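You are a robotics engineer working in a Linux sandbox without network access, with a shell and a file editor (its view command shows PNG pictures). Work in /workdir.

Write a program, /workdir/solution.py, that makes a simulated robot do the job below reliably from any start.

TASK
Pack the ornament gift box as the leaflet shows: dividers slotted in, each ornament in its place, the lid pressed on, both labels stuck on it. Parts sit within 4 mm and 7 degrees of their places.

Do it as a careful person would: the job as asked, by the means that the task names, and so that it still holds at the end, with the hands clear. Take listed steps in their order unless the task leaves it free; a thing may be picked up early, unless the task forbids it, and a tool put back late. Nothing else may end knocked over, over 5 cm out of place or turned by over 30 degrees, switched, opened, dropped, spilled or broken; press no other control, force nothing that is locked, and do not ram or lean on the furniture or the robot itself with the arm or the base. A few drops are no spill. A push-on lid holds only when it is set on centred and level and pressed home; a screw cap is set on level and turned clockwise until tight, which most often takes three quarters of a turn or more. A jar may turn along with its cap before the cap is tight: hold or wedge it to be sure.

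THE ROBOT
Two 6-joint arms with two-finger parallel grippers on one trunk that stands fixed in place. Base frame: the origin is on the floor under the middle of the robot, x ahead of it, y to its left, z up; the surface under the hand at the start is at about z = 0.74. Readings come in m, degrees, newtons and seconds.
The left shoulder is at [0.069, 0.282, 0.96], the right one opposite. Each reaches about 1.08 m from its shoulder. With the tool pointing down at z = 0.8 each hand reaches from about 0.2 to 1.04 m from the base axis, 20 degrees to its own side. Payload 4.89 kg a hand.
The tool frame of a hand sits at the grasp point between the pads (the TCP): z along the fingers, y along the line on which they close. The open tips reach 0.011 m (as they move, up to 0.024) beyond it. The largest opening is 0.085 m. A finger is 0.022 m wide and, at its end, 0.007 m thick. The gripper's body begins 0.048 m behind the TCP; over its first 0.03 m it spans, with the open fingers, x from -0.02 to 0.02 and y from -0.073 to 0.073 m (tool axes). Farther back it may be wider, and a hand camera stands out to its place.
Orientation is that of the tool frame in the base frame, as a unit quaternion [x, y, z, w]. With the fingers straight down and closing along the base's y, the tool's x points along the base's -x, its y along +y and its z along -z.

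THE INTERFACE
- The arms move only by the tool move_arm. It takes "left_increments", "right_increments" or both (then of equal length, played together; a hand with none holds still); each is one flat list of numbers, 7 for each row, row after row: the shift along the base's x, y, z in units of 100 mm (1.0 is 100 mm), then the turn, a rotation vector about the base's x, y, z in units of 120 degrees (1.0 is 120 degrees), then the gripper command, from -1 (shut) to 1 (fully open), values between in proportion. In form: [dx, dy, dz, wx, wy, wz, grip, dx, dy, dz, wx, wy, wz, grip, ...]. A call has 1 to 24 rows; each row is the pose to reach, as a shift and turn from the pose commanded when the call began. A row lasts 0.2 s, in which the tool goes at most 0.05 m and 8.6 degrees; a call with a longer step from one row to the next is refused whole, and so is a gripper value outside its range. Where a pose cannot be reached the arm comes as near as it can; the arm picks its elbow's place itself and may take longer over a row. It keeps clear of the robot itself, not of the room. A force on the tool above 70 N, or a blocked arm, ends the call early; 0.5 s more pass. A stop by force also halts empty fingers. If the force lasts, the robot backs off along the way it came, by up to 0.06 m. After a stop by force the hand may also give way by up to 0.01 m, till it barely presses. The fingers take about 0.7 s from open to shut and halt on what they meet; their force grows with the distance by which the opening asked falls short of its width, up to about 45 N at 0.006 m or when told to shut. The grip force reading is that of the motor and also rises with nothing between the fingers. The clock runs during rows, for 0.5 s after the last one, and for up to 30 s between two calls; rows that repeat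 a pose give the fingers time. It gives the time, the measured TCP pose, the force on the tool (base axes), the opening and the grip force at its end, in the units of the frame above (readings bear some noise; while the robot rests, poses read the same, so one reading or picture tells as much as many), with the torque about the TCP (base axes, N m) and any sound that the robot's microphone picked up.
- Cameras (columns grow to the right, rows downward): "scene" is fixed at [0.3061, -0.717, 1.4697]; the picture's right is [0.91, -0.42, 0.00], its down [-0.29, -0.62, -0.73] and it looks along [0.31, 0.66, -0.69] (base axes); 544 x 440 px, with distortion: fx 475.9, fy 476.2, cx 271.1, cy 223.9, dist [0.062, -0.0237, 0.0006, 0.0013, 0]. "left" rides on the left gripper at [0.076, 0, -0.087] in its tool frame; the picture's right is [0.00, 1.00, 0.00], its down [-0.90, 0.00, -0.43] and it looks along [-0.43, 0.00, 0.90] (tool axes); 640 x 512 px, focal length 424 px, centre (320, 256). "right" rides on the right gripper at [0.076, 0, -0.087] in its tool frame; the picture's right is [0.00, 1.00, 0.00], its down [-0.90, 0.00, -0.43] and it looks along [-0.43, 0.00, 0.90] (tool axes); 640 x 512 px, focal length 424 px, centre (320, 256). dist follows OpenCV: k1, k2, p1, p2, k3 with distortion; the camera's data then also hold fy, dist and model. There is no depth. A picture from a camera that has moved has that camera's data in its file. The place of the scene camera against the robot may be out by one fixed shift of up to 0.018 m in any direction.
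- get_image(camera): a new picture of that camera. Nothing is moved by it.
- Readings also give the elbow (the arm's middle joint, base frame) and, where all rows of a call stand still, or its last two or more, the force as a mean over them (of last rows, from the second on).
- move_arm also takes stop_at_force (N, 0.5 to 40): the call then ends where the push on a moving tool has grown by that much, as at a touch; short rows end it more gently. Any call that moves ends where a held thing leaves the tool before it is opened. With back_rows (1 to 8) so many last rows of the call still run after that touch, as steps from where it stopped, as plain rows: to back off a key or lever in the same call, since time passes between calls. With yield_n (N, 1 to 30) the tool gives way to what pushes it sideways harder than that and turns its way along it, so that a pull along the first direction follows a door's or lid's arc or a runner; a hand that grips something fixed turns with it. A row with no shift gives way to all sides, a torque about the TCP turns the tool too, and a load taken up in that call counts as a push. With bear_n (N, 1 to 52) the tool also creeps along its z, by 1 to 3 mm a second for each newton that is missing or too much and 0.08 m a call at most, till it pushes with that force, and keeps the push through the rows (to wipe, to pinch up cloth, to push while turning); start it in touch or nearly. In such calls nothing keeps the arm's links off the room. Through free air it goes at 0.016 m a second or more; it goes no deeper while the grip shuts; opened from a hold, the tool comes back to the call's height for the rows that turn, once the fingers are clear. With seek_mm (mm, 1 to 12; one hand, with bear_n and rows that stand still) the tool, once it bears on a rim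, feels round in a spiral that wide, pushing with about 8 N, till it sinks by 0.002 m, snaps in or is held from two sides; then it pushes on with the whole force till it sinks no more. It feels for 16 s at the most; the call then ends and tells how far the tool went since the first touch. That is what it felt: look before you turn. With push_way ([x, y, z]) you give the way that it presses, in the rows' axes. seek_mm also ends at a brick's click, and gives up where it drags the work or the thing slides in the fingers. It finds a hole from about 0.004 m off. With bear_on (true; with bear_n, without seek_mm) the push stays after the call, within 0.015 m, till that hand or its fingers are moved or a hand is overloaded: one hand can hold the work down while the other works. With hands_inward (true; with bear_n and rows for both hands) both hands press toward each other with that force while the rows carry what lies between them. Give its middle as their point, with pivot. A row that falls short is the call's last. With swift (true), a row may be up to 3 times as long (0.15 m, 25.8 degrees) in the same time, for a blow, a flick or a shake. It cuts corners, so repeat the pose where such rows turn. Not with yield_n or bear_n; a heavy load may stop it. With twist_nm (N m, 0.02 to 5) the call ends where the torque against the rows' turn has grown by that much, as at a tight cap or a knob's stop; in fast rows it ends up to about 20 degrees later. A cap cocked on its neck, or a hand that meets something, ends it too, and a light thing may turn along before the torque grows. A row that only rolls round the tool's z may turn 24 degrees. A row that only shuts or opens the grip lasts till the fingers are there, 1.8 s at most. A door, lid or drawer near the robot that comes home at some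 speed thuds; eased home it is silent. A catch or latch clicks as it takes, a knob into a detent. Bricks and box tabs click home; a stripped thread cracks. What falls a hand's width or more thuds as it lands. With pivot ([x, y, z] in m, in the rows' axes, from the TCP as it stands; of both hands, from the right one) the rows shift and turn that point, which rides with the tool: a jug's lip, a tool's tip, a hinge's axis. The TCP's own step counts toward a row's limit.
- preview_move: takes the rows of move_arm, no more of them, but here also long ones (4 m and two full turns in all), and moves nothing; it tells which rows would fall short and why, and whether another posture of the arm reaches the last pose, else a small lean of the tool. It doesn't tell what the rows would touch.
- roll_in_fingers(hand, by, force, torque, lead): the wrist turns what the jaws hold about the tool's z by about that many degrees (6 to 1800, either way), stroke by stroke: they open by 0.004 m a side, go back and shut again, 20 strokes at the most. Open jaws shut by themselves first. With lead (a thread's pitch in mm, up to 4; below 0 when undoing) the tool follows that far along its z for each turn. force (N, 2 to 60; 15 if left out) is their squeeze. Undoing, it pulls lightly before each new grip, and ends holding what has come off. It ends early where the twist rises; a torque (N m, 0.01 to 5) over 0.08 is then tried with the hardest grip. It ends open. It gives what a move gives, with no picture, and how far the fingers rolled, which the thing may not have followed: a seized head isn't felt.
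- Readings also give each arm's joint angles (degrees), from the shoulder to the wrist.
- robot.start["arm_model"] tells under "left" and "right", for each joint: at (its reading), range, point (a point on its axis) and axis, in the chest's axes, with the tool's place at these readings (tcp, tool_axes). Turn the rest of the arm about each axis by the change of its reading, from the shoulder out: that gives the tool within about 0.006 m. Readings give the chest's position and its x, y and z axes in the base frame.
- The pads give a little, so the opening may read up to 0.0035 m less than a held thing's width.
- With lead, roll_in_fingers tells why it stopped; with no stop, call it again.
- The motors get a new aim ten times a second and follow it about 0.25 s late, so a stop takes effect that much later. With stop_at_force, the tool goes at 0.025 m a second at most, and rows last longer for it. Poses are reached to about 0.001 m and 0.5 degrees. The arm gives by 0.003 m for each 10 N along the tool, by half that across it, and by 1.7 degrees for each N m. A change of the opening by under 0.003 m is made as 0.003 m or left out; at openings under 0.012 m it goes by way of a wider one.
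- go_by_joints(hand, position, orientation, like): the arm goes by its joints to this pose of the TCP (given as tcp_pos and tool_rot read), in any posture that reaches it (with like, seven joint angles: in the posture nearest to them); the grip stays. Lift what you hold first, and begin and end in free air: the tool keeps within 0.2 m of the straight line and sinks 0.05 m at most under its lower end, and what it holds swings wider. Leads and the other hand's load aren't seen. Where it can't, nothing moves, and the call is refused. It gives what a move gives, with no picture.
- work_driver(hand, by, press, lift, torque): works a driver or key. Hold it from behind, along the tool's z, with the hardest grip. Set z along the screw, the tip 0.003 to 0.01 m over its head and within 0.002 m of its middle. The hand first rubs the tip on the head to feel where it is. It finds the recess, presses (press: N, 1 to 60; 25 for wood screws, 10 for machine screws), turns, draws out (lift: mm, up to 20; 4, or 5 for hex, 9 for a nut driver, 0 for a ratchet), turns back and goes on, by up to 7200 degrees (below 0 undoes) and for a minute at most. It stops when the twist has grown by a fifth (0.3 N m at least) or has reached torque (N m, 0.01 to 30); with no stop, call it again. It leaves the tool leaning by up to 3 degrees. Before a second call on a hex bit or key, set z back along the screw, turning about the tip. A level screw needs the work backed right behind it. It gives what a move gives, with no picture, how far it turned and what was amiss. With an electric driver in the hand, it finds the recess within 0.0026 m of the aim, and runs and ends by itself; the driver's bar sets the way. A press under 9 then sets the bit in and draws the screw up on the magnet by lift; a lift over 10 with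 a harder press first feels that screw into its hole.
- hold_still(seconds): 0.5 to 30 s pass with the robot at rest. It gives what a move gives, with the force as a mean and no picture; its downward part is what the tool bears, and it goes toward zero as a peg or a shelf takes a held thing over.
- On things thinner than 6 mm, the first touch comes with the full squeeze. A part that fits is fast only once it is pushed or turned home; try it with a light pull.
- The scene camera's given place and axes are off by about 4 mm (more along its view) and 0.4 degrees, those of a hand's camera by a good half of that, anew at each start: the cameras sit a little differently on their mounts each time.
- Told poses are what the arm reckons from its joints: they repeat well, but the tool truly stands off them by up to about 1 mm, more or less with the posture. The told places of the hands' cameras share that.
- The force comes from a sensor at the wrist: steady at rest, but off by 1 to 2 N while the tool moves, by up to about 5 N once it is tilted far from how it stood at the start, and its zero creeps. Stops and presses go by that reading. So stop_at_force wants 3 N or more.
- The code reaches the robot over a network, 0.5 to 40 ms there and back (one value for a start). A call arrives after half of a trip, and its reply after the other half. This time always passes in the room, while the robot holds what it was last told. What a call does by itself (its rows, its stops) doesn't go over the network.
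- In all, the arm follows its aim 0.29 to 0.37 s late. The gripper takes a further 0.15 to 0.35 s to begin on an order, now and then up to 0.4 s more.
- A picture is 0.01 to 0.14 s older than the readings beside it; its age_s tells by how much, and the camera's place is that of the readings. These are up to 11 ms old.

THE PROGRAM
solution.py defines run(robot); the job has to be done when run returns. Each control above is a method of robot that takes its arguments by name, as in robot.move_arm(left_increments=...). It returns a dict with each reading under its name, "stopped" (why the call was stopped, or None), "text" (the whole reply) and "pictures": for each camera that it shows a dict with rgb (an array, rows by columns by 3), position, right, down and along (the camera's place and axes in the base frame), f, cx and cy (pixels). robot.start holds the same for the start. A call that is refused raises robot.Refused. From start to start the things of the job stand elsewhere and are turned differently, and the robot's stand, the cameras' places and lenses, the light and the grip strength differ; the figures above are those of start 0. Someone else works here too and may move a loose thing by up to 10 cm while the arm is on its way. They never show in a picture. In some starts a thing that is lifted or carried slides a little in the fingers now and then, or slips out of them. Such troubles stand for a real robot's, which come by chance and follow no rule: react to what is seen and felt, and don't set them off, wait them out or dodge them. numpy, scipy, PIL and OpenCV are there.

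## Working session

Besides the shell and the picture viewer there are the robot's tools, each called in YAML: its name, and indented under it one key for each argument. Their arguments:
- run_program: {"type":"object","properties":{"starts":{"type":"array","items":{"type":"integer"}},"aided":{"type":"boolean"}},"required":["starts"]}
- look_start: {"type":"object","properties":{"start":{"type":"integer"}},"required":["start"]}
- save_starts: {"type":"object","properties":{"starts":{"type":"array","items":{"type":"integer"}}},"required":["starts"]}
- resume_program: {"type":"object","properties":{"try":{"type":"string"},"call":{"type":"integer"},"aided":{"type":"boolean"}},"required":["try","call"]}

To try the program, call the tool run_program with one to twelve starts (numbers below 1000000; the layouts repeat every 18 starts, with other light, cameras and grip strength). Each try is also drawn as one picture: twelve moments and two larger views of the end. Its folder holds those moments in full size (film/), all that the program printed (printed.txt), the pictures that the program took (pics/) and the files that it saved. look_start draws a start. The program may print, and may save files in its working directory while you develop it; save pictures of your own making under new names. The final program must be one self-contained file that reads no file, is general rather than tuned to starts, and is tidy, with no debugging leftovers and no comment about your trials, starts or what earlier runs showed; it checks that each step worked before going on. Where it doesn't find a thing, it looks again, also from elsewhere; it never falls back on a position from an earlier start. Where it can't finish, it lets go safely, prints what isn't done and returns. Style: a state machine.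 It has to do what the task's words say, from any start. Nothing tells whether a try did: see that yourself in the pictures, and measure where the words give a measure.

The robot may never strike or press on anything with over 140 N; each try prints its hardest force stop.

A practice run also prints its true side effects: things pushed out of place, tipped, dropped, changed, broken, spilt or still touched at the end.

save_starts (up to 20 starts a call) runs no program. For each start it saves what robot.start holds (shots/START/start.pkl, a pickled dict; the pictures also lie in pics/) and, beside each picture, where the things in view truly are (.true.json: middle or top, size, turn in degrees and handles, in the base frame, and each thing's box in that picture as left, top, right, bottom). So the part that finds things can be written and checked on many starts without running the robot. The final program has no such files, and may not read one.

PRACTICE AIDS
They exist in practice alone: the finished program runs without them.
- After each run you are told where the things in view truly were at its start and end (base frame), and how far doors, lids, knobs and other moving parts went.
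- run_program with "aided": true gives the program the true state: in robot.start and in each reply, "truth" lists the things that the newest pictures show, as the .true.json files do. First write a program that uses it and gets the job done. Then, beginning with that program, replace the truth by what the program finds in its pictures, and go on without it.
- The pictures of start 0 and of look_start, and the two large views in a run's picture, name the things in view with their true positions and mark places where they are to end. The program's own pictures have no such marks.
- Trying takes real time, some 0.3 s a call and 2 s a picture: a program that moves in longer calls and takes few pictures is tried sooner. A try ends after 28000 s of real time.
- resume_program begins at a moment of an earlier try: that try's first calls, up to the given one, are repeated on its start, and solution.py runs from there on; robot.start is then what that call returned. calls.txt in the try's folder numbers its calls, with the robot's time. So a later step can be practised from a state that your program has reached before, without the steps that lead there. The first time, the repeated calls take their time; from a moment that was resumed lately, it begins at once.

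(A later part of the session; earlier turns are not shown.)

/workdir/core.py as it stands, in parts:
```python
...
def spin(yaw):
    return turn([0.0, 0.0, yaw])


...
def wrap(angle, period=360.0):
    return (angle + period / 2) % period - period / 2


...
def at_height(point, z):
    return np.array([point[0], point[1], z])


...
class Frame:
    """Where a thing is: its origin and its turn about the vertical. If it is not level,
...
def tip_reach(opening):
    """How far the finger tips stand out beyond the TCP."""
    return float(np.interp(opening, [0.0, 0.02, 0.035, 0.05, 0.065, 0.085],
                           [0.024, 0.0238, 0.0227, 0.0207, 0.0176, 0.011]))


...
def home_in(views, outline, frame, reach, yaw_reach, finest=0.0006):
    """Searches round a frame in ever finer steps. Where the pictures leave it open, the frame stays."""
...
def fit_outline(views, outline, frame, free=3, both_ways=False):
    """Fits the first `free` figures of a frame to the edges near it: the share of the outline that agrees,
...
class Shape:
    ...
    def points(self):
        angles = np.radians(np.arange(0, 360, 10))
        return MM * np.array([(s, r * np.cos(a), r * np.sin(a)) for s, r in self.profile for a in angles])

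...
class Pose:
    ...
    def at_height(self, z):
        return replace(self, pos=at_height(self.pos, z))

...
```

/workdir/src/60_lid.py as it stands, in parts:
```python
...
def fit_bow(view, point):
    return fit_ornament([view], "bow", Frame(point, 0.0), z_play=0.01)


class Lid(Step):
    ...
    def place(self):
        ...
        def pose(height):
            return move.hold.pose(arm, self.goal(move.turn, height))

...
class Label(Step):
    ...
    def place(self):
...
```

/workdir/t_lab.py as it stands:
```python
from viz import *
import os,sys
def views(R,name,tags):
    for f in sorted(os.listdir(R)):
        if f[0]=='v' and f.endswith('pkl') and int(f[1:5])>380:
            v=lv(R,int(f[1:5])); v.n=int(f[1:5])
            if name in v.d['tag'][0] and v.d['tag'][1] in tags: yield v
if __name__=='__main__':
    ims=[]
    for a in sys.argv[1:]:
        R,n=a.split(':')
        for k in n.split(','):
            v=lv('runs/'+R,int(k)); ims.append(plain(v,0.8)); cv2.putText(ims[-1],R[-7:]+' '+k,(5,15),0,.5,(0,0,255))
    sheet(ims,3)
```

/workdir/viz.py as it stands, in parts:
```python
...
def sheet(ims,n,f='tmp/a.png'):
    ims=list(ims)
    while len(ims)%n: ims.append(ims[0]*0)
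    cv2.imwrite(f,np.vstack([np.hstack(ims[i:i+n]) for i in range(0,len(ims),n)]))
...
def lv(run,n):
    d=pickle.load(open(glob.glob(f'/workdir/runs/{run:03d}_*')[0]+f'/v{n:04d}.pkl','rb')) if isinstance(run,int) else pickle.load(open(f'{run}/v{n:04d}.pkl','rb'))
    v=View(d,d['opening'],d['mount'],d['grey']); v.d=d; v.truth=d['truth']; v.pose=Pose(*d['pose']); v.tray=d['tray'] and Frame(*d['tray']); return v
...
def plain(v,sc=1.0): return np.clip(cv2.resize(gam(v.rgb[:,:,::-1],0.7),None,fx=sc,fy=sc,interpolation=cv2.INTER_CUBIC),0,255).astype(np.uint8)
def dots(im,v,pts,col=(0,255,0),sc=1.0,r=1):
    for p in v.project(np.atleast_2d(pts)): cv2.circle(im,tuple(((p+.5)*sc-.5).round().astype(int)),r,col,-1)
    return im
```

```bash
cd /workdir && cat src/30_arm.py src/40_bench.py src/50_steps.py src/70_run.py
```

```text
# ------------------------------------------------------------------ arms

class Trouble(Exception):
    """A step did not go as planned."""


@dataclass
class Pose:
    """A tool pose. At `yaw` the hand camera looks that way and the fingers close across it;
    `lean` tips the fingers toward a level direction by its length in degrees."""
    pos: np.ndarray
    yaw: float
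    lean: tuple = (0.0, 0.0, 0.0)

    @cached_property
    def axes(self):
        return turn([self.lean[1], -self.lean[0], 0.0]) @ spin(self.yaw) @ DOWNWARD

    def shifted(self, shift):
        return replace(self, pos=self.pos + shift)

    def raised(self, height):
        return self.shifted(height * UP)

    def at_height(self, z):
        return replace(self, pos=at_height(self.pos, z))

    def backed(self, distance):
        return self.shifted(-distance * self.axes[:, 2])

    def toward(self, other, share):
        return Pose(self.pos + share * (other.pos - self.pos), self.yaw + share * (other.yaw - self.yaw),
                    np.add(self.lean, share * np.subtract(other.lean, self.lean)))


def pose_from(pos, axes, yaw_near):
    tilt = np.degrees(np.arccos(np.clip(-axes[2, 2], -1, 1)))
    lean = flat(axes[:, 2]) * tilt / (length(axes[:2, 2]) + 1e-9)
    upright = turn([-lean[1], lean[0], 0.0]) @ axes
    return Pose(np.array(pos, float), yaw_near + wrap(bearing(-upright[:, 0]) - yaw_near), lean)


def aimed(target, yaw, distance, lean=(0.0, 0.0, 0.0)):
    """The pose from which the hand camera looks straight at a target."""
    pose = Pose(np.zeros(3), yaw, lean)
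    return pose.shifted(target - pose.axes @ (CAMERA_AT + distance * CAMERA_ALONG))


def tips_at(point, yaw, lean=(0.0, 0.0, 0.0), opening=0.0):
    """The pose that has the middle between the finger tips at a point."""
    return Pose(np.array(point, float), yaw, lean).backed(tip_reach(opening))


def steps_between(start, end, step, angle):
    """Poses from after `start` to `end`, no farther apart than that step and angle."""
    change = np.degrees(Rotation.from_matrix(end.axes @ start.axes.T).magnitude())
    count = int(max(length(end.pos - start.pos) / step, max(change, abs(end.yaw - start.yaw)) / angle)) + 1
    return [start.toward(end, (k + 1) / count) for k in range(count)]


@lru_cache(maxsize=None)
def hand_spheres(opening):
    """The hand as rows of x, y, z and radius in tool axes, a safety margin included."""
    tip, half = tip_reach(opening), opening / 2
    section = [(0, 0), (6.5, 0), (6.5, 6), (13, 8), (13, 16), (0, 12), (13, 26), (13, 36), (24, 44)]
    finger = [(x, half + y * MM, tip - z * MM, 0.002) for x in span(0.011, 0.0055) for y, z in section]
    knuckle = [(x, y, z, 0.012) for x in (-0.011, 0.011) for y, z in (
        (half + 0.02, -0.026), (0.038 + 0.3 * opening, -0.045), (0.053 + 0.13 * opening, -0.064), (0.015, -0.055))]
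    side = np.array(finger + knuckle)
    return np.vstack([side, side * [1, -1, 1, 1], (0, 0, -0.1, 0.048), (0, 0, -0.14, 0.048), (0, 0, -0.19, 0.05),
                      (0.082, 0, -0.1, 0.034), (0.05, 0, -0.12, 0.03), (-0.035, 0, -0.098, 0.032)])


class Arm:
    """One arm with its gripper and camera."""
    UPPER, FORE, SIDE_STEP, WRIST, HAND = 0.425, 0.392, 0.134, 0.1, 0.242

    def __init__(self, robot, name):
        self.robot, self.name = robot, name
        self.side = 1.0 if name == "left" else -1.0
        self.base = np.array([0.06, 0.42 * self.side, 0.96])
        self.reading = robot.start
        self.partner = None
        self.mount = np.zeros(6)
        self.grey = None
        self.asked = 0.085
        self.load = None        # while it carries something: spheres round that, in tool axes
        self.park = Pose(np.array([0.4, 0.35 if name == "left" else -0.46, 1.08]), 0.0)
        self.pose = pose_from(*self._measured(), 0.0)

    def _measured(self):
        quaternion = self.reading[self.name + "_tool_rot"]
        return np.array(self.reading[self.name + "_tcp_pos"]), Rotation.from_quat(quaternion).as_matrix()

    @property
    def opening(self):
        return self.reading[self.name + "_gripper_width"]

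    @property
    def force(self):
        return np.array(self.reading[self.name + "_ft_force"])

    @property
    def actual(self):
        return pose_from(*self._measured(), self.pose.yaw)

    @property
    def holds(self):
        """Whether something keeps the fingers apart."""
        return self.opening > self.asked + 0.0009

    def outward(self, point):
        """The direction from the arm's base to a point."""
        return bearing(np.asarray(point) - self.base)

    def unwound(self, pose):
        """The same pose, its yaw counted as the wrist has to turn to it."""
        return replace(pose, yaw=self.outward(pose.pos) + wrap(pose.yaw - self.outward(pose.pos)))

    def joints(self, pose):
        """Elbow, forearm's end and the two wrist joints at a pose; None if it is out of range."""
        axes = pose.axes
        hand_root = pose.pos - self.HAND * axes[:, 2]
        radius = length(flat(hand_root - self.base))
        if radius < 0.25:
            return None
        ahead = heading(self.outward(hand_root) + self.side * np.degrees(np.arcsin(self.SIDE_STEP / radius)))
        left = np.cross(UP, ahead)
        link = np.cross(axes[:, 2], left)
        if length(link) < 0.3:
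            return None
        link /= length(link)
        roll = np.degrees(np.arctan2(np.cross(axes[:, 0], link) @ axes[:, 2], -link @ axes[:, 0]))
        wrist = hand_root - self.WRIST * link
        forearm_end = wrist + self.side * self.SIDE_STEP * left
        reach = forearm_end - self.base
        distance = length(reach)
        if not 0.17 < distance < self.UPPER + self.FORE - 0.005 or abs(roll) > 170:
            return None
        bend = np.arccos((self.UPPER ** 2 + distance ** 2 - self.FORE ** 2) / (2 * self.UPPER * distance))
        rise = np.arctan2(reach[2], reach @ ahead) + bend
        elbow = self.base + self.UPPER * (np.cos(rise) * ahead + np.sin(rise) * UP)
        return elbow, forearm_end, wrist, hand_root

    def spheres(self, pose, opening):
        """Forearm, hand and load at a pose, as rows of centre and radius; None if out of range."""
        joints = self.joints(pose)
        if joints is None:
            return None
        elbow, forearm_end, wrist, hand_root = joints
        links = np.vstack([np.linspace(elbow, forearm_end, 5), wrist, hand_root])
        hand = hand_spheres(round(opening, 3))
        hand = hand if self.load is None else np.vstack([hand, self.load])
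        return np.vstack([np.c_[links, np.full(len(links), 0.07)],
                          np.c_[pose.pos + hand[:, :3] @ pose.axes.T, hand[:, 3]]])

    def _rows(self, poses, opening):
        rows = []
        for pose in poses:
            change = Rotation.from_matrix(pose.axes @ self.pose.axes.T).as_rotvec(degrees=True)
            rows += [*(pose.pos - self.pose.pos) / 0.1, *change / 120, np.clip(opening / 0.0425 - 1, -1, 1)]
        return {self.name + "_increments": [float(value) for value in rows]}

    def _play(self, poses, opening, **options):
        """One call with a row for each pose. Returns why it stopped early, or None."""
        self.reading = self.partner.reading = self.robot.move_arm(**self._rows(poses, opening), **options)
        start, stopped = self.pose, self.reading["stopped"]
        self.pose, self.asked = poses[-1], opening
        if stopped:
            self.partner.pose, self.pose = self.partner.actual, self.actual
        if stopped and "on the row's line" in stopped:
            self.pose = min(steps_between(start, poses[-1], 0.0002, 5), key=self.distance)
        return stopped

    def distance(self, pose):
        return length(pose.pos - self.reading[self.name + "_tcp_pos"])

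    def reaches(self, *poses):
        """Whether the robot says that it can go through these poses."""
        path = [self.pose, *poses]
        rows = [row for a, b in zip(path, path[1:]) for row in steps_between(a, b, 0.4, 60)]
        try:
            return "every row is in reach" in self.robot.preview_move(**self._rows(rows, self.asked))["text"]
        except self.robot.Refused:
            return False

    def follow(self, *poses, step=0.045, opening=None, rest=1, **options):
        """Goes through the poses in straight lines. Returns why it stopped early, or None."""
        path = [self.pose, *poses]
        rows = [row for a, b in zip(path, path[1:]) for row in steps_between(a, b, step, 7.5)] + path[-1:] * rest
        while rows:
            part, rows = rows[:22], rows[22:]
            stopped = self._play(part, self.asked if opening is None else opening, **options)
            if stopped and "left the tool" in stopped and (self.load is None or self.holds):
                nearest = min(range(len(part)), key=lambda k: length(part[k].pos - self.pose.pos)
                              + 0.002 * abs(part[k].yaw - self.pose.yaw))
                rows = steps_between(self.pose, part[nearest], step, 7.5) + part[nearest + 1:] + rows
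            elif stopped:
                return stopped
        return None

    def go(self, *poses, **options):
        """As `follow`, where nothing should be in the way."""
        stopped = self.follow(*poses, **options)
        if not stopped and self.distance(self.pose) > 0.002:
            stopped = self.follow(self.pose)
        if not stopped and self.distance(self.pose) > 0.002:
            self.pose = self.actual
            stopped = self.follow(poses[-1], step=0.01)
        if stopped:
            raise Trouble(f"the {self.name} arm {stopped.split(';')[0]}")
        if self.distance(self.pose) > 0.004:
            self.pose = self.actual
            raise Trouble(f"the {self.name} arm fell short")

    def touch(self, pose, force, step=0.004):
        """Goes slowly to a pose; True if it met something with that force on the way."""
        stopped = self.follow(pose, step=step, rest=0, stop_at_force=force)
        if stopped and "force" not in stopped:
            raise Trouble(f"the {self.name} arm {stopped.split(';')[0]}")
        return bool(stopped)

    def bear_down(self, force):
        """Presses down with that force until this hand is next moved."""
        self._play([self.pose] * 5, self.asked, bear_n=force, bear_on=True, push_way=[0.0, 0.0, -1.0])

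    def grip(self, opening):
        """Sets the fingers; opening them ends the carrying of a load."""
        if opening > self.asked:
            self.load = None
        self._play([self.pose] * 2, opening)

    def squeeze(self, opening, pose):
        """Closes the fingers on something at a pose and waits until they have come to rest."""
        for _ in range(6):
            before = self.opening
            if not self._play(steps_between(self.pose, pose, 0.004, 5)[:20] + [pose], opening) \
                    and abs(self.opening - before) < 0.0004:
                return

    def look(self):
        picture = self.robot.get_image(camera=self.name)["pictures"][self.name]
        return View(picture, self.opening, self.mount, self.grey)


@dataclass
class Hold:
    """How a thing sits in the fingers: the tool's pose in the thing's own frame."""
    tool: Pose

    @staticmethod
    def of(frame, pose):
        return Hold(pose_from(frame.local(pose.pos), frame.axes.T @ pose.axes, pose.yaw - frame.yaw))

    def pose(self, arm, frame):
        """The tool's pose with the thing at a frame."""
        return arm.unwound(pose_from(frame.place(self.tool.pos), frame.axes @ self.tool.axes, 0.0))

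    def frame(self, pose):
        """Where the thing is, with the tool at a pose."""
        axes = pose.axes @ self.tool.axes.T
        return frame_from(pose.pos - axes @ self.tool.pos, axes)

    def load(self, points, radius):
        """Spheres round these points of the thing, in tool axes."""
        return np.c_[(np.asarray(points) - self.tool.pos) @ self.tool.axes, np.full(len(points), radius)]


# ------------------------------------------------------------------ the workplace

CRUISE = 0.88
OPEN = 0.085
WORLD = Frame(np.zeros(3), 0.0)


def block(frame, middle, half, rounding=0.0, rise=0.0):
    """An obstacle: a box with rounded edges, its +x end raised by `rise` degrees."""
    return np.r_[frame.place(middle), (spin(frame.yaw) @ turn([0.0, -rise, 0.0])).ravel(), half, rounding]


def clearance(blocks, spheres):
    """The least gap between some blocks and some spheres."""
    if spheres is None:
        return -np.inf
    local = (spheres[:, :3] - blocks[:, None, :3]) @ blocks[:, 3:12].reshape(-1, 3, 3)
    beyond = np.abs(local) - blocks[:, None, 12:15]
    distance = np.linalg.norm(np.maximum(beyond, 0), axis=-1) + np.minimum(beyond.max(-1), 0)
    return float((distance - blocks[:, 15:] - spheres[:, 3]).min())


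class Bench:
    """The two arms and all that is known of the table."""
    SURVEY = [("right", 0.55, -0.36), ("left", 0.48, 0.3), ("left", 0.86, 0.3),
              ("right", 0.88, -0.36), ("right", 0.82, -0.03), ("right", 0.48, -0.03)]

    def __init__(self, robot):
        self.arms = {name: Arm(robot, name) for name in ("left", "right")}
        self.arm = self.arms["right"]       # the one at work
        self.arm.partner, self.arms["left"].partner = self.arms["left"], self.arm
        self.tray = self.rack = self.leaflet = self.dispenser = self.lid = self.left_wall = None
        self.racked = list(RACK)
        self.slotted = []                   # half length and place of the dividers in the tray
        self.things = []                    # ornaments that are not packed
        self.packed = []                    # places in the tray that are filled
        self.views = []                     # of the last survey
        self.surveys = 0
        self.label_turn = None              # which way round the labels go on

    # ---- obstacles

    def leaflet_block(self):
        return block(self.leaflet, LEAFLET_RISE / 2 + (0.05, 0, -0.031), (0.157, 0.212, 0.06), rise=58.3)

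    def room(self, arm, other_at=None):
        """The tall obstacles for an arm; the other arm is parked unless its pose is given."""
        other = arm.partner
        spheres = other.spheres(other_at or other.park, 0.0)
        return np.array([block(WORLD, (0.0, 0, 0.4), (0.15, 0.6, 0.41)), self.leaflet_block(),
                         block(WORLD, (0.6, self.left_wall + 0.5, 1), (1, 0.5, 1)),
                         block(self.leaflet, (0.7, 0, 0), (0.5, 1, 1))]
                        + [block(WORLD, s[:3], (0, 0, 0), s[3]) for s in spheres if s[3] > 0.01])

    def dividers(self, but=None):
        """Frame, half sizes and middle of the dividers that stand in the rack or the tray."""
        return ([(self.rack, (slot[0], 0.0015, 0.018), (0, slot[1], -0.018)) for slot in self.racked if slot is not but]
                + [(self.in_tray(place), (half, 0.0015, 0.018), (0, 0, -0.018)) for half, place in self.slotted])

    def clutter(self, but=None, level=TABLE):
< truncated lines 330-431 >
...s the arms can go."""
        arm, views = self.nearer_first(point)[0], []
        for yaw in arm.outward(point) + np.array([-135, -45, 45, 135]):
            with suppress(Trouble):
                views.append(self.look_at(point, 0.32, arm, slant=28, yaws=yaw + span(30, 15)))
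        return views

    def survey(self):
        """Pictures of the whole table from high up, each time from somewhat other places."""
        shift = 0.05 * heading(140 * self.surveys) * (self.surveys > 0)
        views = {name: [] for name in self.arms}
        for arm in (self.arm, self.arm.partner):
            if self.rack:
                self.travel(arm, arm.park, arm.partner.pose)
            arm.go(arm.pose.at_height(max(arm.pose.pos[2], 1.08)), opening=0.0 if self.surveys % 2 else OPEN)
        for (name, x, y), (next_name, *_) in zip(self.SURVEY, self.SURVEY[1:] + self.SURVEY[1:2]):
            arm = self.arms[name]
            poses = [aimed((x, y, TABLE) + shift * (1, 0.4, 0), 0.0, 0.48, (lean, 0.0, 0.0)) for lean in range(-20, 20, 4)]
            arm.go(next(pose for pose in poses if arm.joints(pose.raised(0.01))), rest=2)
            views[name].append(arm.look())
            if name != next_name:
                arm.go(arm.park)
        for name, arm in self.arms.items():
            arm.grey = table_grey(views[name]) if arm.grey is None else arm.grey
            for view in views[name]:
                view.grey = arm.grey
        self.views = views["right"] + views["left"]
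        self.surveys += 1

    def is_ornament(self, thing, view):
        """Not if it is printed on the leaflet, off the table, the lid's bow or already packed."""
        pos = thing.frame.pos
        sight = np.c_[np.linspace(view.pos, pos, 40), np.zeros(40)]
        taken = [self.in_tray(place).pos for _, place in self.packed]
        taken += [view.on_level(view.project(self.lid.pos + 0.012 * UP), pos[2])] if self.lid else []
        return (clearance(self.leaflet_block()[None], sight) > 0 and pos[1] < self.left_wall
                and -0.62 < self.leaflet.local(pos)[0] < 0.2 and all(length(flat(pos - p)) > 0.02 for p in taken))

    def note(self, view):
        """Brings the list of ornaments up to date with a picture."""
        spotted = [thing for thing in spot_ornaments(view) if self.is_ornament(thing, view)]

        def same(a, b):
            reach = SHAPES[a.kind].half[0] * (0.8 if max(a.blur, b.blur) > 1 else 0.3) + 0.012
            return SHAPES[a.kind].colour == SHAPES[b.kind].colour and length(flat(a.frame.pos - b.frame.pos)) < reach

        for old in list(self.things):
            new = next((thing for thing in spotted if same(old, thing)), None)
            if new and new.blur > old.blur + 0.1:
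                spotted.remove(new)
            elif new or (view.sees(old.extent()).all() and length(view.pos - old.frame.pos) < old.blur + 0.1):
                self.things.remove(old)
        self.things += spotted

    def track_tray(self, *views, reach=0.005):
        """Measures the tray anew; False unless the pictures show it about where it was."""
        _, frame = home_in(views, TRAY_FINE, self.tray, reach, 400 * reach)
        share, frame = fit_outline(views, TRAY_FINE, frame, both_ways=True)
        if share > 0.3:
            self.tray = frame
        return share > 0.3

    def measure_tray(self, arm):
        """Measures the tray from straight above, with an empty hand."""
        if not self.track_tray(self.look_at(self.tray.pos, 0.28, arm, slant=10)):
            self.refind_tray(arm)

    def refind_tray(self, arm):
        """Looks for the tray round its last place, with whatever the hand holds."""
        views = []
        for pose in itertools.islice(self.viewpoints(arm, self.tray.pos, 0.36, slant=15), 0, 8, 4):
            self.travel(arm, pose, rest=2)
            views.append(arm.look())
        spots = self.tray.pos + corners(span(0.14, 0.01), span(0.14, 0.01), (0.0,))
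        score, frame = scan(views, TRAY_ROUGH, spots, self.tray.yaw + span(85, 5), 0.01)
        if score < 0.3:
            raise Trouble("the tray is not to be seen")
        self.tray = fit_outline(views, TRAY_FINE, home_in(views, TRAY_FINE, frame, 0.004, 2.0)[1])[1]

    def free_spots(self):
        """Bare places on the table where a thing can be put down for a while."""
        spots = corners(np.arange(max(0.34, self.leaflet.pos[0] - 0.52), 0.85, 0.03), np.arange(-0.4, 0.4, 0.03), (TABLE,))
        around = corners(span(0.045, 0.015), span(0.045, 0.015), (0.0,))
        blocks = np.vstack([self.clutter()[1:], self.leaflet_block()])
        bare = []
        for spot in spots:
            kraft = [v.lookup(v.colours["kraft"], v.project(spot + around)).mean()
                     for v in self.views if v.sees(spot + around).all()]
            gap = clearance(blocks, np.r_[spot + 0.015 * UP, 0.0][None])
            if kraft and min(kraft) < 0.03 and gap > 0.065:
                bare.append((length(spot - self.tray.pos) - 4 * min(gap, 0.1), tuple(spot)))
        return [np.array(spot) for _, spot in sorted(bare)]


# ------------------------------------------------------------------ the steps of the job

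class State(Enum):
    FIND = "find"           # measure the part from close by
    SEARCH = "search"       # look over the whole table again
    PICK = "pick"
    SET_ASIDE = "set_aside"  # put it down where it can be taken in a better way
    HAND_OVER = "hand_over"
    PLACE = "place"
    CHECK = "check"
    CORRECT = "correct"
    RECOVER = "recover"
    DONE = "done"


@dataclass
class Move:
    """How a part is to be taken and held; with `aside`, it goes there instead of to its place."""
    arm: Arm
    pick: Pose
    opening: float
    hold: Hold
    aside: Frame = None
    turn: float = 0.0       # of a part that fits both ways round


class Step:
    """One step of the leaflet. Each state is a method that returns the next state."""
    vital = True            # the later steps make no sense without it

    def __init__(self, bench, name):
        self.bench, self.name = bench, name
        self.move = None
        self.flaw = None    # what is amiss with it although it is over

    def search(self):
        self.bench.survey()
        for view in self.bench.views:
            self.bench.note(view)
        return State.FIND

    def recover(self):
        arm = self.bench.arm
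        if arm.pose.pos[2] < CRUISE - 0.03:
            arm.follow(arm.pose.backed(0.05), step=0.015)
        if arm.load is not None and arm.holds:
            return State.PLACE
        arm.load = None
        return State.CHECK

    def judge(self, distance, angle):
        """Notes it if the part is too far from its place, in millimetres or degrees."""
        if distance > 4 or abs(angle) > 7:
            self.flaw = f"it seems to be {distance:.0f} mm and {abs(angle):.0f} degrees off its place"

    def let_go(self):
        """Puts down whatever is still held, on a bare part of the table."""
        bench, arm = self.bench, self.bench.arm
        if arm.load is None or not arm.holds:
            return
        hold = Hold.of(Frame(arm.pose.pos, 0.0), arm.pose)
        blocks = np.vstack([bench.room(arm), bench.clutter()[1:]])
        for spot, yaw in itertools.product(bench.free_spots(), sorted(span(180, 30), key=abs)):
            low = hold.pose(arm, Frame(spot + 0.026 * UP, yaw))
            if bench.is_free(arm, [low], arm.opening + 0.01, blocks) and self.can_go(arm, low.at_height(CRUISE)):
                bench.travel(arm, low.at_height(CRUISE))
                arm.touch(low, 4)
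                arm.grip(arm.opening + 0.01)
                arm.go(arm.pose.backed(0.05), step=0.012)
                return
        raise Trouble("there is no room to put it down")

    def grasp_gap(self, arm, pick, opening, width, blocks):
        """How freely a hand can come down to a pick and close there."""
        return min(clearance(blocks, arm.spheres(pose, fingers)) for pose, fingers in (
            (pick, opening), (pick, width), (pick.backed(0.02), opening), (pick.backed(0.05), OPEN)))

    def can_go(self, arm, *goals):
        """Whether an arm can go to these poses one after the other."""
        path = [arm.pose]
        for goal in goals:
            way = self.bench.route(arm, goal, self.bench.room(arm), path[-1])
            if way is None:
                return False
            path += way
        return True

    def hover(self):
        """Takes the open hand to just over the pick, and a picture from there."""
        self.bench.travel(self.move.arm, self.move.pick.backed(0.05), opening=OPEN, rest=2)
        return self.move.arm.look()

    def come_down(self):
        """Goes on from `hover` to the pick."""
        arm, pick = self.move.arm, self.move.pick
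        arm.grip(self.move.opening)
        arm.go(pick.backed(0.035), rest=0)
        if arm.touch(pick, 6) and length(arm.pose.pos - pick.pos) > 0.0045:
            raise Trouble("the fingers met something on the way down")

    def take(self, squeeze, widths, points, radius):
        """Grips the part, which has spheres of that radius round its points."""
        arm = self.move.arm
        arm.squeeze(squeeze, self.move.pick)
        if not arm.holds and squeeze - 0.003 > widths[0]:
            arm.squeeze(squeeze - 0.0032, self.move.pick)
        if not (arm.holds and widths[0] < arm.opening < widths[1]):
            found = arm.opening
            arm.grip(self.move.opening)
            raise Trouble(f"the fingers closed to {found / MM:.1f} mm")
        arm.load = self.move.hold.load(points, radius)

    def lift(self):
        self.move.arm.go(self.move.pick.backed(0.06), step=0.012, rest=0)

    def show_tray(self, pose, **options):
        """Carries the part to a pose over the tray and measures the tray from there."""
        arm = self.move.arm
        self.bench.travel(arm, pose, rest=2, **options)
        if not arm.holds:
            raise Trouble("it has slipped out of the fingers")
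        view = arm.look()
        if not self.bench.track_tray(view):
            arm.go(pose.shifted(-0.05 * heading(pose.yaw)), rest=2)
            behind = arm.look()
            arm.go(pose)
            if not self.bench.track_tray(view, behind):
                self.bench.refind_tray(arm)
                raise Trouble("the tray was not where it had been")
        return view

    def feel_top(self, arm, point, yaw, force):
        """Presses on a point with shut fingers: how much higher than expected it was found."""
        pose = arm.unwound(tips_at(point, yaw))
        self.bench.travel(arm, pose.raised(0.025), opening=0.0, rest=3)
        met = arm.touch(pose.raised(-0.009), force)
        height = arm.actual.pos[2] - pose.pos[2] if met else -np.inf
        arm.go(pose.raised(0.025), rest=0)
        return height


class Survey(Step):
    """Finds what stands on the table, and each hand camera's error on its mount."""

    def __init__(self, bench):
        super().__init__(bench, "looking over the table")
        self.views = []

    def find(self):
        bench = self.bench
        bench.survey()
        self.views += bench.views
        tray_score, tray = find_tray(self.views)
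        leaflet_score, leaflet = find_leaflet(self.views)
        dispenser_score, dispenser = find_dispenser(self.views)
        rack_score, rack = find_rack(self.views, RACK, tray) if tray else (0.0, None)
        if tray_score < 0.25 or min(leaflet_score, dispenser_score, rack_score) < 0.11:
            return State.FIND
        bench.tray, bench.leaflet, bench.dispenser, bench.rack = tray, leaflet, dispenser, rack
        bench.left_wall = find_left_wall(self.views)
        for view in bench.views:
            bench.note(view)
        return State.CHECK

    def check(self):
        bench = self.bench
        for arm in bench.arms.values():
            views = []
            for side, height in ((-80, 0.19), (-80, 0.06), (80, 0.06), (80, 0.19)):
                yaw = arm.outward(bench.tray.pos) + side
                bench.travel(arm, Pose(bench.tray.pos + height * UP - 0.03 * heading(yaw), yaw), opening=OPEN, rest=2)
                views.append(arm.look())
            shares, frames = zip(*(fit_at_any_depth(view, TRAY_FINE, bench.tray) for view in views))
            mount, frame, error = calibrate(views, TRAY_FINE, frames)
            if min(shares) < 0.55 or error > 0.5 or length(mount[:3]) > 15:
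                bench.refind_tray(arm)
                return State.CHECK
            arm.mount, bench.tray = mount, frame
        Lid(bench).measure()
        return State.DONE

    def recover(self):
        return State.FIND


# ------------------------------------------------------------------ the state machine

PATIENCE = {State.SEARCH: 3, State.SET_ASIDE: 4, State.RECOVER: 5}      # visits to a state within one step


def agenda(bench):
    """The steps in the leaflet's order."""
    ornaments = [("pine cone", "cone", 83.7, 24.8, 0), ("yarn ball", "yarn", 84, -24.8, 0),
                 ("gold bauble", "gold", 84, -61.3, 0), ("red bauble", "red", 84, 61.3, 0),
                 ("cinnamon bundle", "cinnamon", 0, 60.4, 0), ("berry sprig", "sprig", 0, 21.7, 0)]
    return [Survey(bench),
            Divider(bench, "the long divider", RACK[0], 0.0),
            Divider(bench, "the first short divider", RACK[1], 0.0573),
            Divider(bench, "the second short divider", RACK[2], -0.0573),
            *(Ornament(bench, f"the {which} {name}", kind, sign * x, sign * y, yaw + 90 - 90 * sign)
              for name, kind, x, y, yaw in ornaments for which, sign in (("first", 1), ("second", -1))),
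            Lid(bench),
            Label(bench, "the price label", 0),
            Label(bench, "the caution label", 1)]


def carry_out(step):
    """Runs a step from state to state. Returns why it could not be done, or None."""
    state, visits, reason = State.FIND, Counter(), "it was not found"
    while state is not State.DONE:
        visits[state] += 1
        if visits[state] > PATIENCE.get(state, 10):
            return reason
        try:
            state = getattr(step, state.value)()
        except Trouble as trouble:
            reason, state = str(trouble), State.RECOVER
            print(f"{step.name}: {reason}")
    return step.flaw


def run(robot):
    bench = Bench(robot)
    steps, undone = agenda(bench), []
    while steps:
        step = steps.pop(0)
        reason = carry_out(step)
        if reason:
            undone.append(f"{step.name} ({reason})")
            with suppress(Trouble):
                step.let_go()
            if step.vital:
                undone += [later.name for later in steps]
                break
    for arm in (bench.arm, bench.arm.partner):
        with suppress(Trouble):
            if arm.pose.pos[2] < arm.park.pos[2] - 0.05:
                bench.travel(arm, arm.park, arm.partner.pose)
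    print("Not done: " + "; ".join(undone) if undone else "The box is packed.")
```

```bash
cd /workdir && sed -n 58,165p src/40_bench.py; python3 t_lid.py
```

```text
        """Frame, half sizes and middle of the dividers that stand in the rack or the tray."""
        return ([(self.rack, (slot[0], 0.0015, 0.018), (0, slot[1], -0.018)) for slot in self.racked if slot is not but]
                + [(self.in_tray(place), (half, 0.0015, 0.018), (0, 0, -0.018)) for half, place in self.slotted])

    def clutter(self, but=None, level=TABLE):
        """The table, taken to be at that level, and the low things on it."""
        blocks = [block(WORLD, (0.6, 0, level - 0.101), (1, 1, 0.1)),
                  block(self.dispenser, (-0.012, 0, -0.02), (0.04, 0.06, 0.02)),
                  block(self.rack, (0, 0, -0.035), (0.053, 0.044, 0.007)),
                  block(self.tray, (0, 0, -0.042), (0.112, 0.082, 0.001))]
        blocks += [block(frame, middle, half) for frame, half, middle in self.dividers(but)]
        blocks += [block(self.tray, (x, 0, -0.022), (0.0015, 0.082, 0.022)) for x in (-0.1105, 0.1105)]
        blocks += [block(self.tray, (0, y, -0.022), (0.112, 0.0015, 0.022)) for y in (-0.0805, 0.0805)]
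        if self.lid and self.lid is not but:
            blocks += [block(self.lid, (0, 0, -0.015), (0.114, 0.084, 0.015)), block(self.lid, (0, 0, 0), (0, 0, 0), 0.024)]
        for thing in self.things + [Thing(kind, self.in_tray(place)) for kind, place in self.packed]:
            half = SHAPES[thing.kind].half
            if thing is not but:
                blocks.append(block(thing.frame, (0, 0, 0), (max(half[0] - 0.75 * half[1], 0) * (thing.kind not in BALLS), 0, 0), half[1]))
        return np.array(blocks)

    def known_lines(self):
        """The ends of the edges of the tray, the rack and the dividers that stand in them."""
        boxes = [(self.tray, (0.112, 0.082, 0.022), (0, 0, -0.022)), (self.tray, (0.109, 0.079, 0.02), (0, 0, -0.02)),
                 (self.rack, (0.053, 0.044, 0.007), (0, 0, -0.035))]
        boxes += [(self.rack, (0.053, 0.002, 0.0), (0, y, -0.028)) for _, y in RACK]
        return np.array([frame.place([edge.start, edge.end]) for frame, half, middle in boxes + self.dividers()
                         for edge in box_edges(np.array(half), middle)])

    def in_tray(self, place):
        """The frame at (x, y, height over the tray's floor, yaw) of the tray."""
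        return Frame(at_height(self.tray.place((place[0], place[1], 0.0)), FLOOR + place[2]), self.tray.yaw + place[3])

    # ---- moving

    def route(self, arm, goal, blocks, start=None):
        """Poses that take an arm clear over the table to a goal; None if there are none."""
        start = start or arm.pose

        def gap(pose):
            return clearance(blocks, arm.spheres(pose, arm.asked))

        def is_free(a, b):
            return all(gap(pose) >= least for pose in steps_between(a, b, 0.025, 15))

        def ways_up(pose):
            raised = [pose.at_height(max(pose.pos[2], z)).shifted(-pull * heading(arm.outward(pose.pos)))
                      for z, pull in ((CRUISE, 0), (CRUISE, 0.03), (CRUISE, 0.07), (0.95, 0), (0.95, 0.1), (1.03, 0.18))]
            return (top for top in raised if is_free(pose, top))

        least = min(0.0, gap(goal), max(gap(start), -0.05)) - MM
        if least == -np.inf:
            return None
        for via in ([], [arm.park.at_height(0.98).shifted((0.1, -0.1 * arm.side, 0))]):
            for first in ways_up(start):
                for last in ways_up(goal):
                    path = [first, *via, last]
                    if all(is_free(a, b) for a, b in zip(path, path[1:])):
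                        return path + [goal]
        return None

    def make_way(self, arm):
        """Parks the other arm."""
        other = arm.partner
        if length(other.pose.pos - other.park.pos) > 0.01:
            self.travel(other, other.park, arm.pose)

    def travel(self, arm, goal, other_at=None, **options):
        """Takes an arm to a pose, after parking the other one unless that stays at `other_at`."""
        if other_at is None:
            self.make_way(arm)
        self.arm = arm
        path = self.route(arm, goal, np.vstack([self.room(arm, other_at), self.clutter()]))
        if path is None:
            raise Trouble(f"the {arm.name} arm has no free way")
        arm.go(*path, **options)

    def is_free(self, arm, poses, opening, blocks):
        return all(clearance(blocks, arm.spheres(pose, opening)) >= 0 for pose in poses)

    def nearer_first(self, point):
        return sorted(self.arms.values(), key=lambda arm: length(arm.base - point) - 0.1 * (arm is self.arm))

    # ---- looking

    def viewpoints(self, arm, point, distance, slant=0.0, yaws=None):
        """Free poses from which an arm sees a point; first those that look down at it with that slant."""
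        blocks = np.vstack([self.room(arm), self.clutter()])
        yaws = arm.outward(point) + span(150, 30) if yaws is None else yaws
        choices = [(abs(25 + pitch - slant) + 0.06 * abs(yaw - arm.pose.yaw), yaw, pitch)
                   for yaw in yaws for pitch in (-22, -10, 0, 12, 25, 38)]
        for _, yaw, pitch in sorted(choices):
            pose = arm.unwound(aimed(point, yaw, distance, pitch * heading(yaw)))
            if self.is_free(arm, [pose], OPEN, blocks):
                yield pose

    def look_at(self, point, distance=0.22, arm=None, **options):
        """A close picture of a point, taken with an empty hand."""
        for arm in [arm] if arm else self.nearer_first(point):
            for pose in self.viewpoints(arm, point, distance, **options):
                if self.route(arm, pose, self.room(arm)):
                    self.travel(arm, pose, opening=OPEN, rest=2)
                    return arm.look()
        raise Trouble("no arm can look there")

    def look_round(self, point):
        """Slanting pictures of a point from four sides, as far as the arms can go."""
        arm, views = self.nearer_first(point)[0], []
052_start1   caught 0 tray 0.64 [-1.1  0.3] 0.1 | bow 1.00 [-0.  -0.1] | lid 0.41 [-0.1  0.2] y-0.2 | 6: 0.42 [-0.1  0.2] dz0.0 p-0.4 r-0.0 tw90
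052_start2   caught 0 tray 0.97 [-1.3 -0.2] -0.4 | bow 1.00 [0.1 1.1] | lid 0.37 [-0.1  1.9] y0.1 | 6: 0.50 [-0.1  0.8] dz-0.0 p-0.6 r-0.3 tw90
052_start4   caught 0 tray 0.94 [0.5 1.7] -0.4 | bow 1.00 [0.9 0.1] | lid 0.29 [-0.8  0.1] y0.0 | 6: 0.29 [-0.8  0.1] dz0.0 p-0.1 r-0.0 tw88
052_start5   caught 0 tray 0.95 [-0.2  1.6] 0.2 | bow 1.00 [-0.1  1.4] | lid 0.36 [-0.3  1.4] y0.1 | 6: 0.50 [-0.4  1.4] dz0.0 p0.1 r-0.4 tw90
052_start8   caught 0 tray 0.99 [-0.3  1.5] 0.0 | bow 1.00 [0.1 0.5] | lid 0.41 [-0.4  0.7] y-0.2 | 6: 0.50 [-0.5  2.1] dz0.0 p-0.9 r0.4 tw90
061_start17  caught 0 tray 0.92 [-0.8 -1.3] -0.7 | bow 1.00 [0.5 0.7] | lid 0.50 [0.2 1.1] y-0.1 | 6: 0.49 [0.2 0.1] dz0.1 p-0.5 r-0.1 tw90
061_start3   caught 0 tray 0.76 [ 0.3 -1.4] 0.0 | bow 1.00 [ 1.  -1.1] | lid 0.38 [-0.2 -1.1] y-0.0 | 6: 0.51 [-0.3 -1.1] dz0.0 p-0.4 r-0.3 tw90
061_start9   caught 0 tray 0.71 [-0.6  0.8] -0.1 | bow 1.00 [2.  0.2] | lid 0.26 [1.5 0.2] y-0.0 | 6: 0.26 [1.5 0.2] dz0.0 p-0.0 r0.0 tw90
062_start18  caught 0 tray 0.88 [0.9 0.7] 0.1 | bow 1.00 [-0.   0.5] | lid 0.31 [-0.2  0.5] y-0.0 | 6: 0.40 [-0.3  0.5] dz0.0 p0.4 r-0.4 tw90
062_start24  caught 0 tray 0.58 [-2.3 -0.2] -0.2 | bow 1.00 [-0.   0.8] | lid 0.35 [-0.2  0.8] y-0.2 | 6: 0.49 [-0.3  0.8] dz0.0 p-0.2 r-0.6 tw90
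062_start25  caught 0 tray 0.69 [-0.8 -1. ] -0.0 | bow 1.00 [-0.1 -0.8] | lid 0.38 [-0.2 -0.8] y-0.3 | 6: 0.41 [-0.2 -0.8] dz0.0 p-0.1 r-0.2 tw90
062_start28  caught 7 tray 0.93 [0.6 0.1] 0.0 | bow 0.95 [0.4 0.2] | lid 0.08 [0.6 0.2] y1.9 | 6: 0.24 [0.4 0.2] dz0.0 p0.9 r-0.7 tw90
062_start29  caught 0 tray 0.91 [-0.4  0.9] 0.4 | bow 1.00 [2.6 0.1] | lid 0.35 [3.7 1.4] y-0.0 | 6: 0.35 [3.7 1.4] dz-0.0 p-0.0 r-0.0 tw90
062_start30  caught 0 tray 0.96 [-0.5  0.4] 0.2 | bow 1.00 [ 0.9 -0.3] | lid 0.45 [1.5 0.4] y0.0 | 6: 0.45 [1.4 0.4] dz0.0 p0.0 r-0.1 tw90
062_start31  caught 1 tray 0.75 [-1.   0.3] -0.2 | bow 1.00 [ 1.5 -0.6] | lid 0.37 [ 3.1 -1.5] y-0.0 | 6: 0.42 [ 3.2 -1.5] dz-0.0 p2.1 r0.4 tw90
062_start32  caught 0 tray 1.00 [ 1.1 -1.7] -0.3 | bow 1.00 [-0.4 -1.3] | lid 0.51 [-0.5 -1.3] y0.0 | 6: 0.51 [-0.4 -1.3] dz0.3 p0.0 r0.3 tw90
065_start18  caught 0 tray 0.80 [0.6 0.2] -0.5 | bow 1.00 [0.4 0.2] | lid 0.31 [-0.1  0.1] y0.3 | 6: 0.46 [-0.2  0.1] dz0.0 p-0.1 r-0.3 tw90
065_start2   caught 0 tray 0.96 [-1.2 -0.5] -0.2 | bow 1.00 [1.  1.2] | lid 0.27 [0.7 1.9] y0.1 | 6: 0.40 [0.6 1.9] dz0.0 p-0.4 r-0.5 tw90
065_start24  caught 0 tray 0.70 [-2. -1.] 0.2 | bow 1.00 [-0.5  0.8] | lid 0.36 [-1.   0.7] y-0.2 | 6: 0.49 [-1.1  0.6] dz0.0 p-0.2 r-0.4 tw90
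065_start29  caught 7 tray 0.88 [-1.4  0.7] 0.6 | bow 1.00 [2.8 0.9] | lid 0.04 [3.1 0.9] y1.0 | 6: 0.03 [2.4 0.9] dz0.0 p-2.3 r-1.1 tw90
065_start3   caught 7 tray 0.88 [ 0.6 -1. ] -0.2 | bow 1.00 [ 2.3 -0.5] | lid 0.06 [ 3.1 -0.6] y-1.6 | 6: 0.44 [-0.3 -0.5] dz0.1 p-0.2 r-1.8 tw90
065_start30  caught 1 tray 0.96 [-0.8  0.7] 0.5 | bow 1.00 [ 2.5 -0.2] | lid 0.17 [ 4.1 -0.7] y-1.8 | 6: 0.54 [ 6.1 -0.7] dz-0.0 p-1.3 r0.9 tw90
065_start31  caught 0 tray 1.00 [-1.2  0.3] -0.1 | bow 1.00 [ 1.1 -0.1] | lid 0.35 [ 0.9 -0.3] y0.2 | 6: 0.49 [ 1.  -0.3] dz-0.0 p-0.2 r0.4 tw90
065_start32  caught 0 tray 1.00 [ 0.4 -1.7] 0.2 | bow 1.00 [-0.  -1.4] | lid 0.38 [-0.7 -0.6] y0.3 | 6: 0.53 [-0.6 -1.5] dz0.9 p-0.0 r0.1 tw90
```

```bash
cd /workdir && cat > t_lid2.py <<'E'
from t_lab import *
for R in sys.argv[1:]:
    R='runs/'+R
    log=open(R+'/log.txt').read()
    a=int(log.split('#16')[1].split('@')[1].split()[0]); print(R,'caught',log.count("caught on the tray"))
    n=0
    for f in sorted(os.listdir(R)):
        if f[0]=='v' and f.endswith('pkl') and a<int(f[1:5])<a+70:
            v=lv(R,int(f[1:5]))
            if v.d['tag'][0]!='the lid': continue
            tl=[x for x in v.truth or [] if 'lid' in x['name']]
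            loc=lambda p:((p-v.pose.pos)@spin(v.pose.yaw)*1000).round(1)
            o='  %s %s z%.3f yaw %.1f'%(f[1:5],v.d['tag'][1],v.pose.pos[2],v.pose.yaw)
            if tl: o+=' TRUE %s yaw%.1f %s'%(loc(np.array(tl[0]['centre'])),wrap(tl[0]['yaw']-v.pose.yaw-90,180),{k:tl[0][k] for k in tl[0] if k in('tilt','size')})
            if v.d['tag'][1]=='place' and v.pose.pos[2]<.9:
                top=v.pose.pos[2]-tip_reach(.036)-.0025
                sb,bow=fit_bow(v,at_height(v.pose.pos,top+BOW_MIDDLE))
                F=Frame(at_height(bow.pos,top),v.pose.yaw+90); sc,H=home_in([v],LID,F,0.004,10.0); sl,L=fit_outline([v],LID,H)
                s6,L6=fit_outline([v],LID,L,free=6)
                o+=' | bow %.2f %s | sc %.2f lid %.2f %s y%.1f | 6: %.2f %s y%.1f p%.1f r%.1f'%(sb,loc(bow.pos)[:2],sc,sl,loc(L.pos)[:2],L.yaw-F.yaw,s6,loc(L6.pos),L6.yaw-F.yaw,L6.pitch,L6.roll)
                n+=1
            print(o)
            if n>2: break
E
python3 t_lid2.py 062_start28 065_start29 065_start3 065_start30 062_start31 062_start29 065_start32
```

```text
runs/062_start28 caught 7
  0467 find z0.960 yaw 9.1
  0469 pick z0.845 yaw 1.1
  0477 place z0.881 yaw 33.1 | bow 1.00 [0.5 0. ] | sc 0.13 lid 0.28 [5.6 0.6] y-0.1 | 6: 0.40 [  5.7   0.6 -25.1] y0.0 p2.1 r1.4
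  0479 place z0.848 yaw 33.1 | bow 0.95 [0.4 0.2] | sc 0.26 lid 0.28 [1.3 0.4] y3.4 | 6: 0.38 [  1.2   0.4 -25.1] y3.4 p-0.1 r-0.3
  0484 place z0.882 yaw 33.1 | bow 1.00 [0.2 0. ] | sc 0.22 lid 0.24 [1.  0.3] y3.4 | 6: 0.38 [  0.9   0.3 -25.1] y3.4 p-0.2 r-0.4
runs/065_start29 caught 7
  0040 find z0.960 yaw 128.5
  0043 pick z0.845 yaw -7.3
  0051 place z0.881 yaw 85.5 | bow 1.00 [3.1 0.6] | sc 0.25 lid 0.26 [ 0.5 -0.9] y-3.1 | 6: 0.32 [  0.5  -0.9 -25.1] y-3.1 p-0.6 r-0.2
  0053 place z0.847 yaw 85.4 | bow 1.00 [2.8 0.9] | sc 0.20 lid 0.31 [ 0.4 -0.7] y-3.0 | 6: 0.35 [  0.4  -0.7 -25.1] y-2.8 p2.5 r0.2
  0058 place z0.881 yaw 85.4 | bow 1.00 [2.9 0.6] | sc 0.26 lid 0.28 [ 0.4 -1. ] y-3.0 | 6: 0.29 [  0.5  -1.  -25.1] y-3.0 p0.3 r0.1
runs/065_start3 caught 7
  0040 find z0.960 yaw 129.5
  0042 pick z0.845 yaw -2.7
  0050 place z0.882 yaw 5.0 | bow 1.00 [ 2.2 -0.3] | sc 0.13 lid 0.26 [5.  0.8] y-0.2 | 6: 0.37 [  5.    0.8 -25.1] y-0.3 p-3.3 r0.7
  0052 place z0.847 yaw 5.0 | bow 1.00 [ 2.3 -0.5] | sc 0.11 lid 0.33 [ 6.  -0.2] y-0.2 | 6: 0.44 [  6.   -0.2 -25.1] y-0.3 p-3.3 r1.0
  0057 place z0.881 yaw 4.9 | bow 1.00 [ 1.7 -0.4] | sc 0.12 lid 0.29 [ 5.7 -0. ] y-0.1 | 6: 0.41 [  5.7  -0.  -25.1] y-0.2 p-3.3 r1.2
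runs/065_start30 caught 1
  0040 find z0.960 yaw 119.5
  0043 pick z0.845 yaw -57.4
  0051 place z0.882 yaw -7.6 | bow 1.00 [2.8 0.3] | sc 0.35 lid 0.35 [ 5.1 -0.8] y0.2 | 6: 0.42 [  5.1  -0.8 -25.1] y0.1 p-1.6 r0.3
  0053 place z0.848 yaw -7.6 | bow 1.00 [ 2.5 -0.2] | sc 0.17 lid 0.38 [ 6.  -1.1] y0.1 | 6: 0.54 [  6.1  -1.1 -25.1] y0.1 p-1.3 r0.9
  0058 place z0.881 yaw -5.4 | bow 1.00 [2.6 0.4] | sc 0.20 lid 0.35 [2.6 0.4] y-2.1 | 6: 0.38 [  2.6   0.4 -25.1] y-2.1 p0.4 r0.5
runs/062_start31 caught 1
  0443 find z0.960 yaw -14.8
  0445 pick z0.845 yaw -0.1
  0453 place z0.882 yaw -13.0 | bow 0.91 [-1.  -0.2] | sc 0.28 lid 0.36 [-0.2  0.1] y0.2 | 6: 0.42 [ -0.3   1.  -25.1] y0.2 p0.5 r-0.2
  0455 place z0.847 yaw -13.6 | bow 1.00 [ 1.5 -0.6] | sc 0.17 lid 0.37 [ 3.1 -1.6] y0.3 | 6: 0.42 [  3.2  -1.6 -25.1] y0.4 p2.1 r0.4
  0460 place z0.881 yaw -13.6 | bow 0.93 [ 0.1 -0.6] | sc 0.11 lid 0.23 [1.2 1.2] y3.0 | 6: 0.36 [  1.1   1.8 -25.1] y3.0 p0.3 r-0.4
runs/062_start29 caught 0
  0415 find z0.960 yaw 8.5
  0417 pick z0.845 yaw -7.7
  0425 place z0.881 yaw 85.2 | bow 0.89 [ 0.  -0.4] | sc 0.26 lid 0.33 [ 0.4 -3.7] y0.2 | 6: 0.32 [  0.4  -3.7 -25.1] y0.2 p0.1 r0.2
  0427 place z0.848 yaw 85.2 | bow 1.00 [2.6 0.1] | sc 0.24 lid 0.35 [ 0.4 -4.1] y0.3 | 6: 0.35 [  0.4  -4.1 -25.1] y0.2 p-1.0 r0.2
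  0440 check z0.974 yaw 74.7
runs/065_start32 caught 0
  0040 find z0.960 yaw 125.3
  0042 pick z0.845 yaw -1.6
  0050 place z0.881 yaw 20.0 | bow 1.00 [-0.  -1.2] | sc 0.41 lid 0.38 [-0.4 -2.1] y-0.1 | 6: 0.53 [ -0.4  -1.4 -25. ] y-0.1 p-0.3 r-0.4
  0052 place z0.848 yaw 20.5 | bow 1.00 [-0.  -1.4] | sc 0.27 lid 0.38 [-0.7 -0.6] y-0.0 | 6: 0.53 [ -0.6  -1.5 -24.1] y-0.1 p-0.0 r0.1
  0064 check z0.974 yaw 33.4
```

```bash
cd /workdir && cat > t_lid3.py <<'E'
from t_lab import *
ims=[]
for a in sys.argv[1:]:
    R,n=a.split(':')
    for k in n.split(','):
        v=lv('runs/'+R,int(k)); im=plain(v,1.2)
        top=v.pose.pos[2]-tip_reach(.036)-.0025
        sb,bow=fit_bow(v,at_height(v.pose.pos,top+BOW_MIDDLE))
        F=Frame(at_height(bow.pos,top),v.pose.yaw+90)
        dots(im,v,F.place(LID.points[::3]),(0,255,0),1.2,1)
        dots(im,v,F.place(LID.points[::3])-.03*UP,(255,0,0),1.2,1)
        cv2.putText(im,R[-7:]+' '+k,(5,15),0,.5,(0,0,255)); ims.append(im)
sheet(ims,2)
E
python3 t_lid3.py 065_start3:50,52 065_start30:53 065_start32:52
```

```text
(no output)
```

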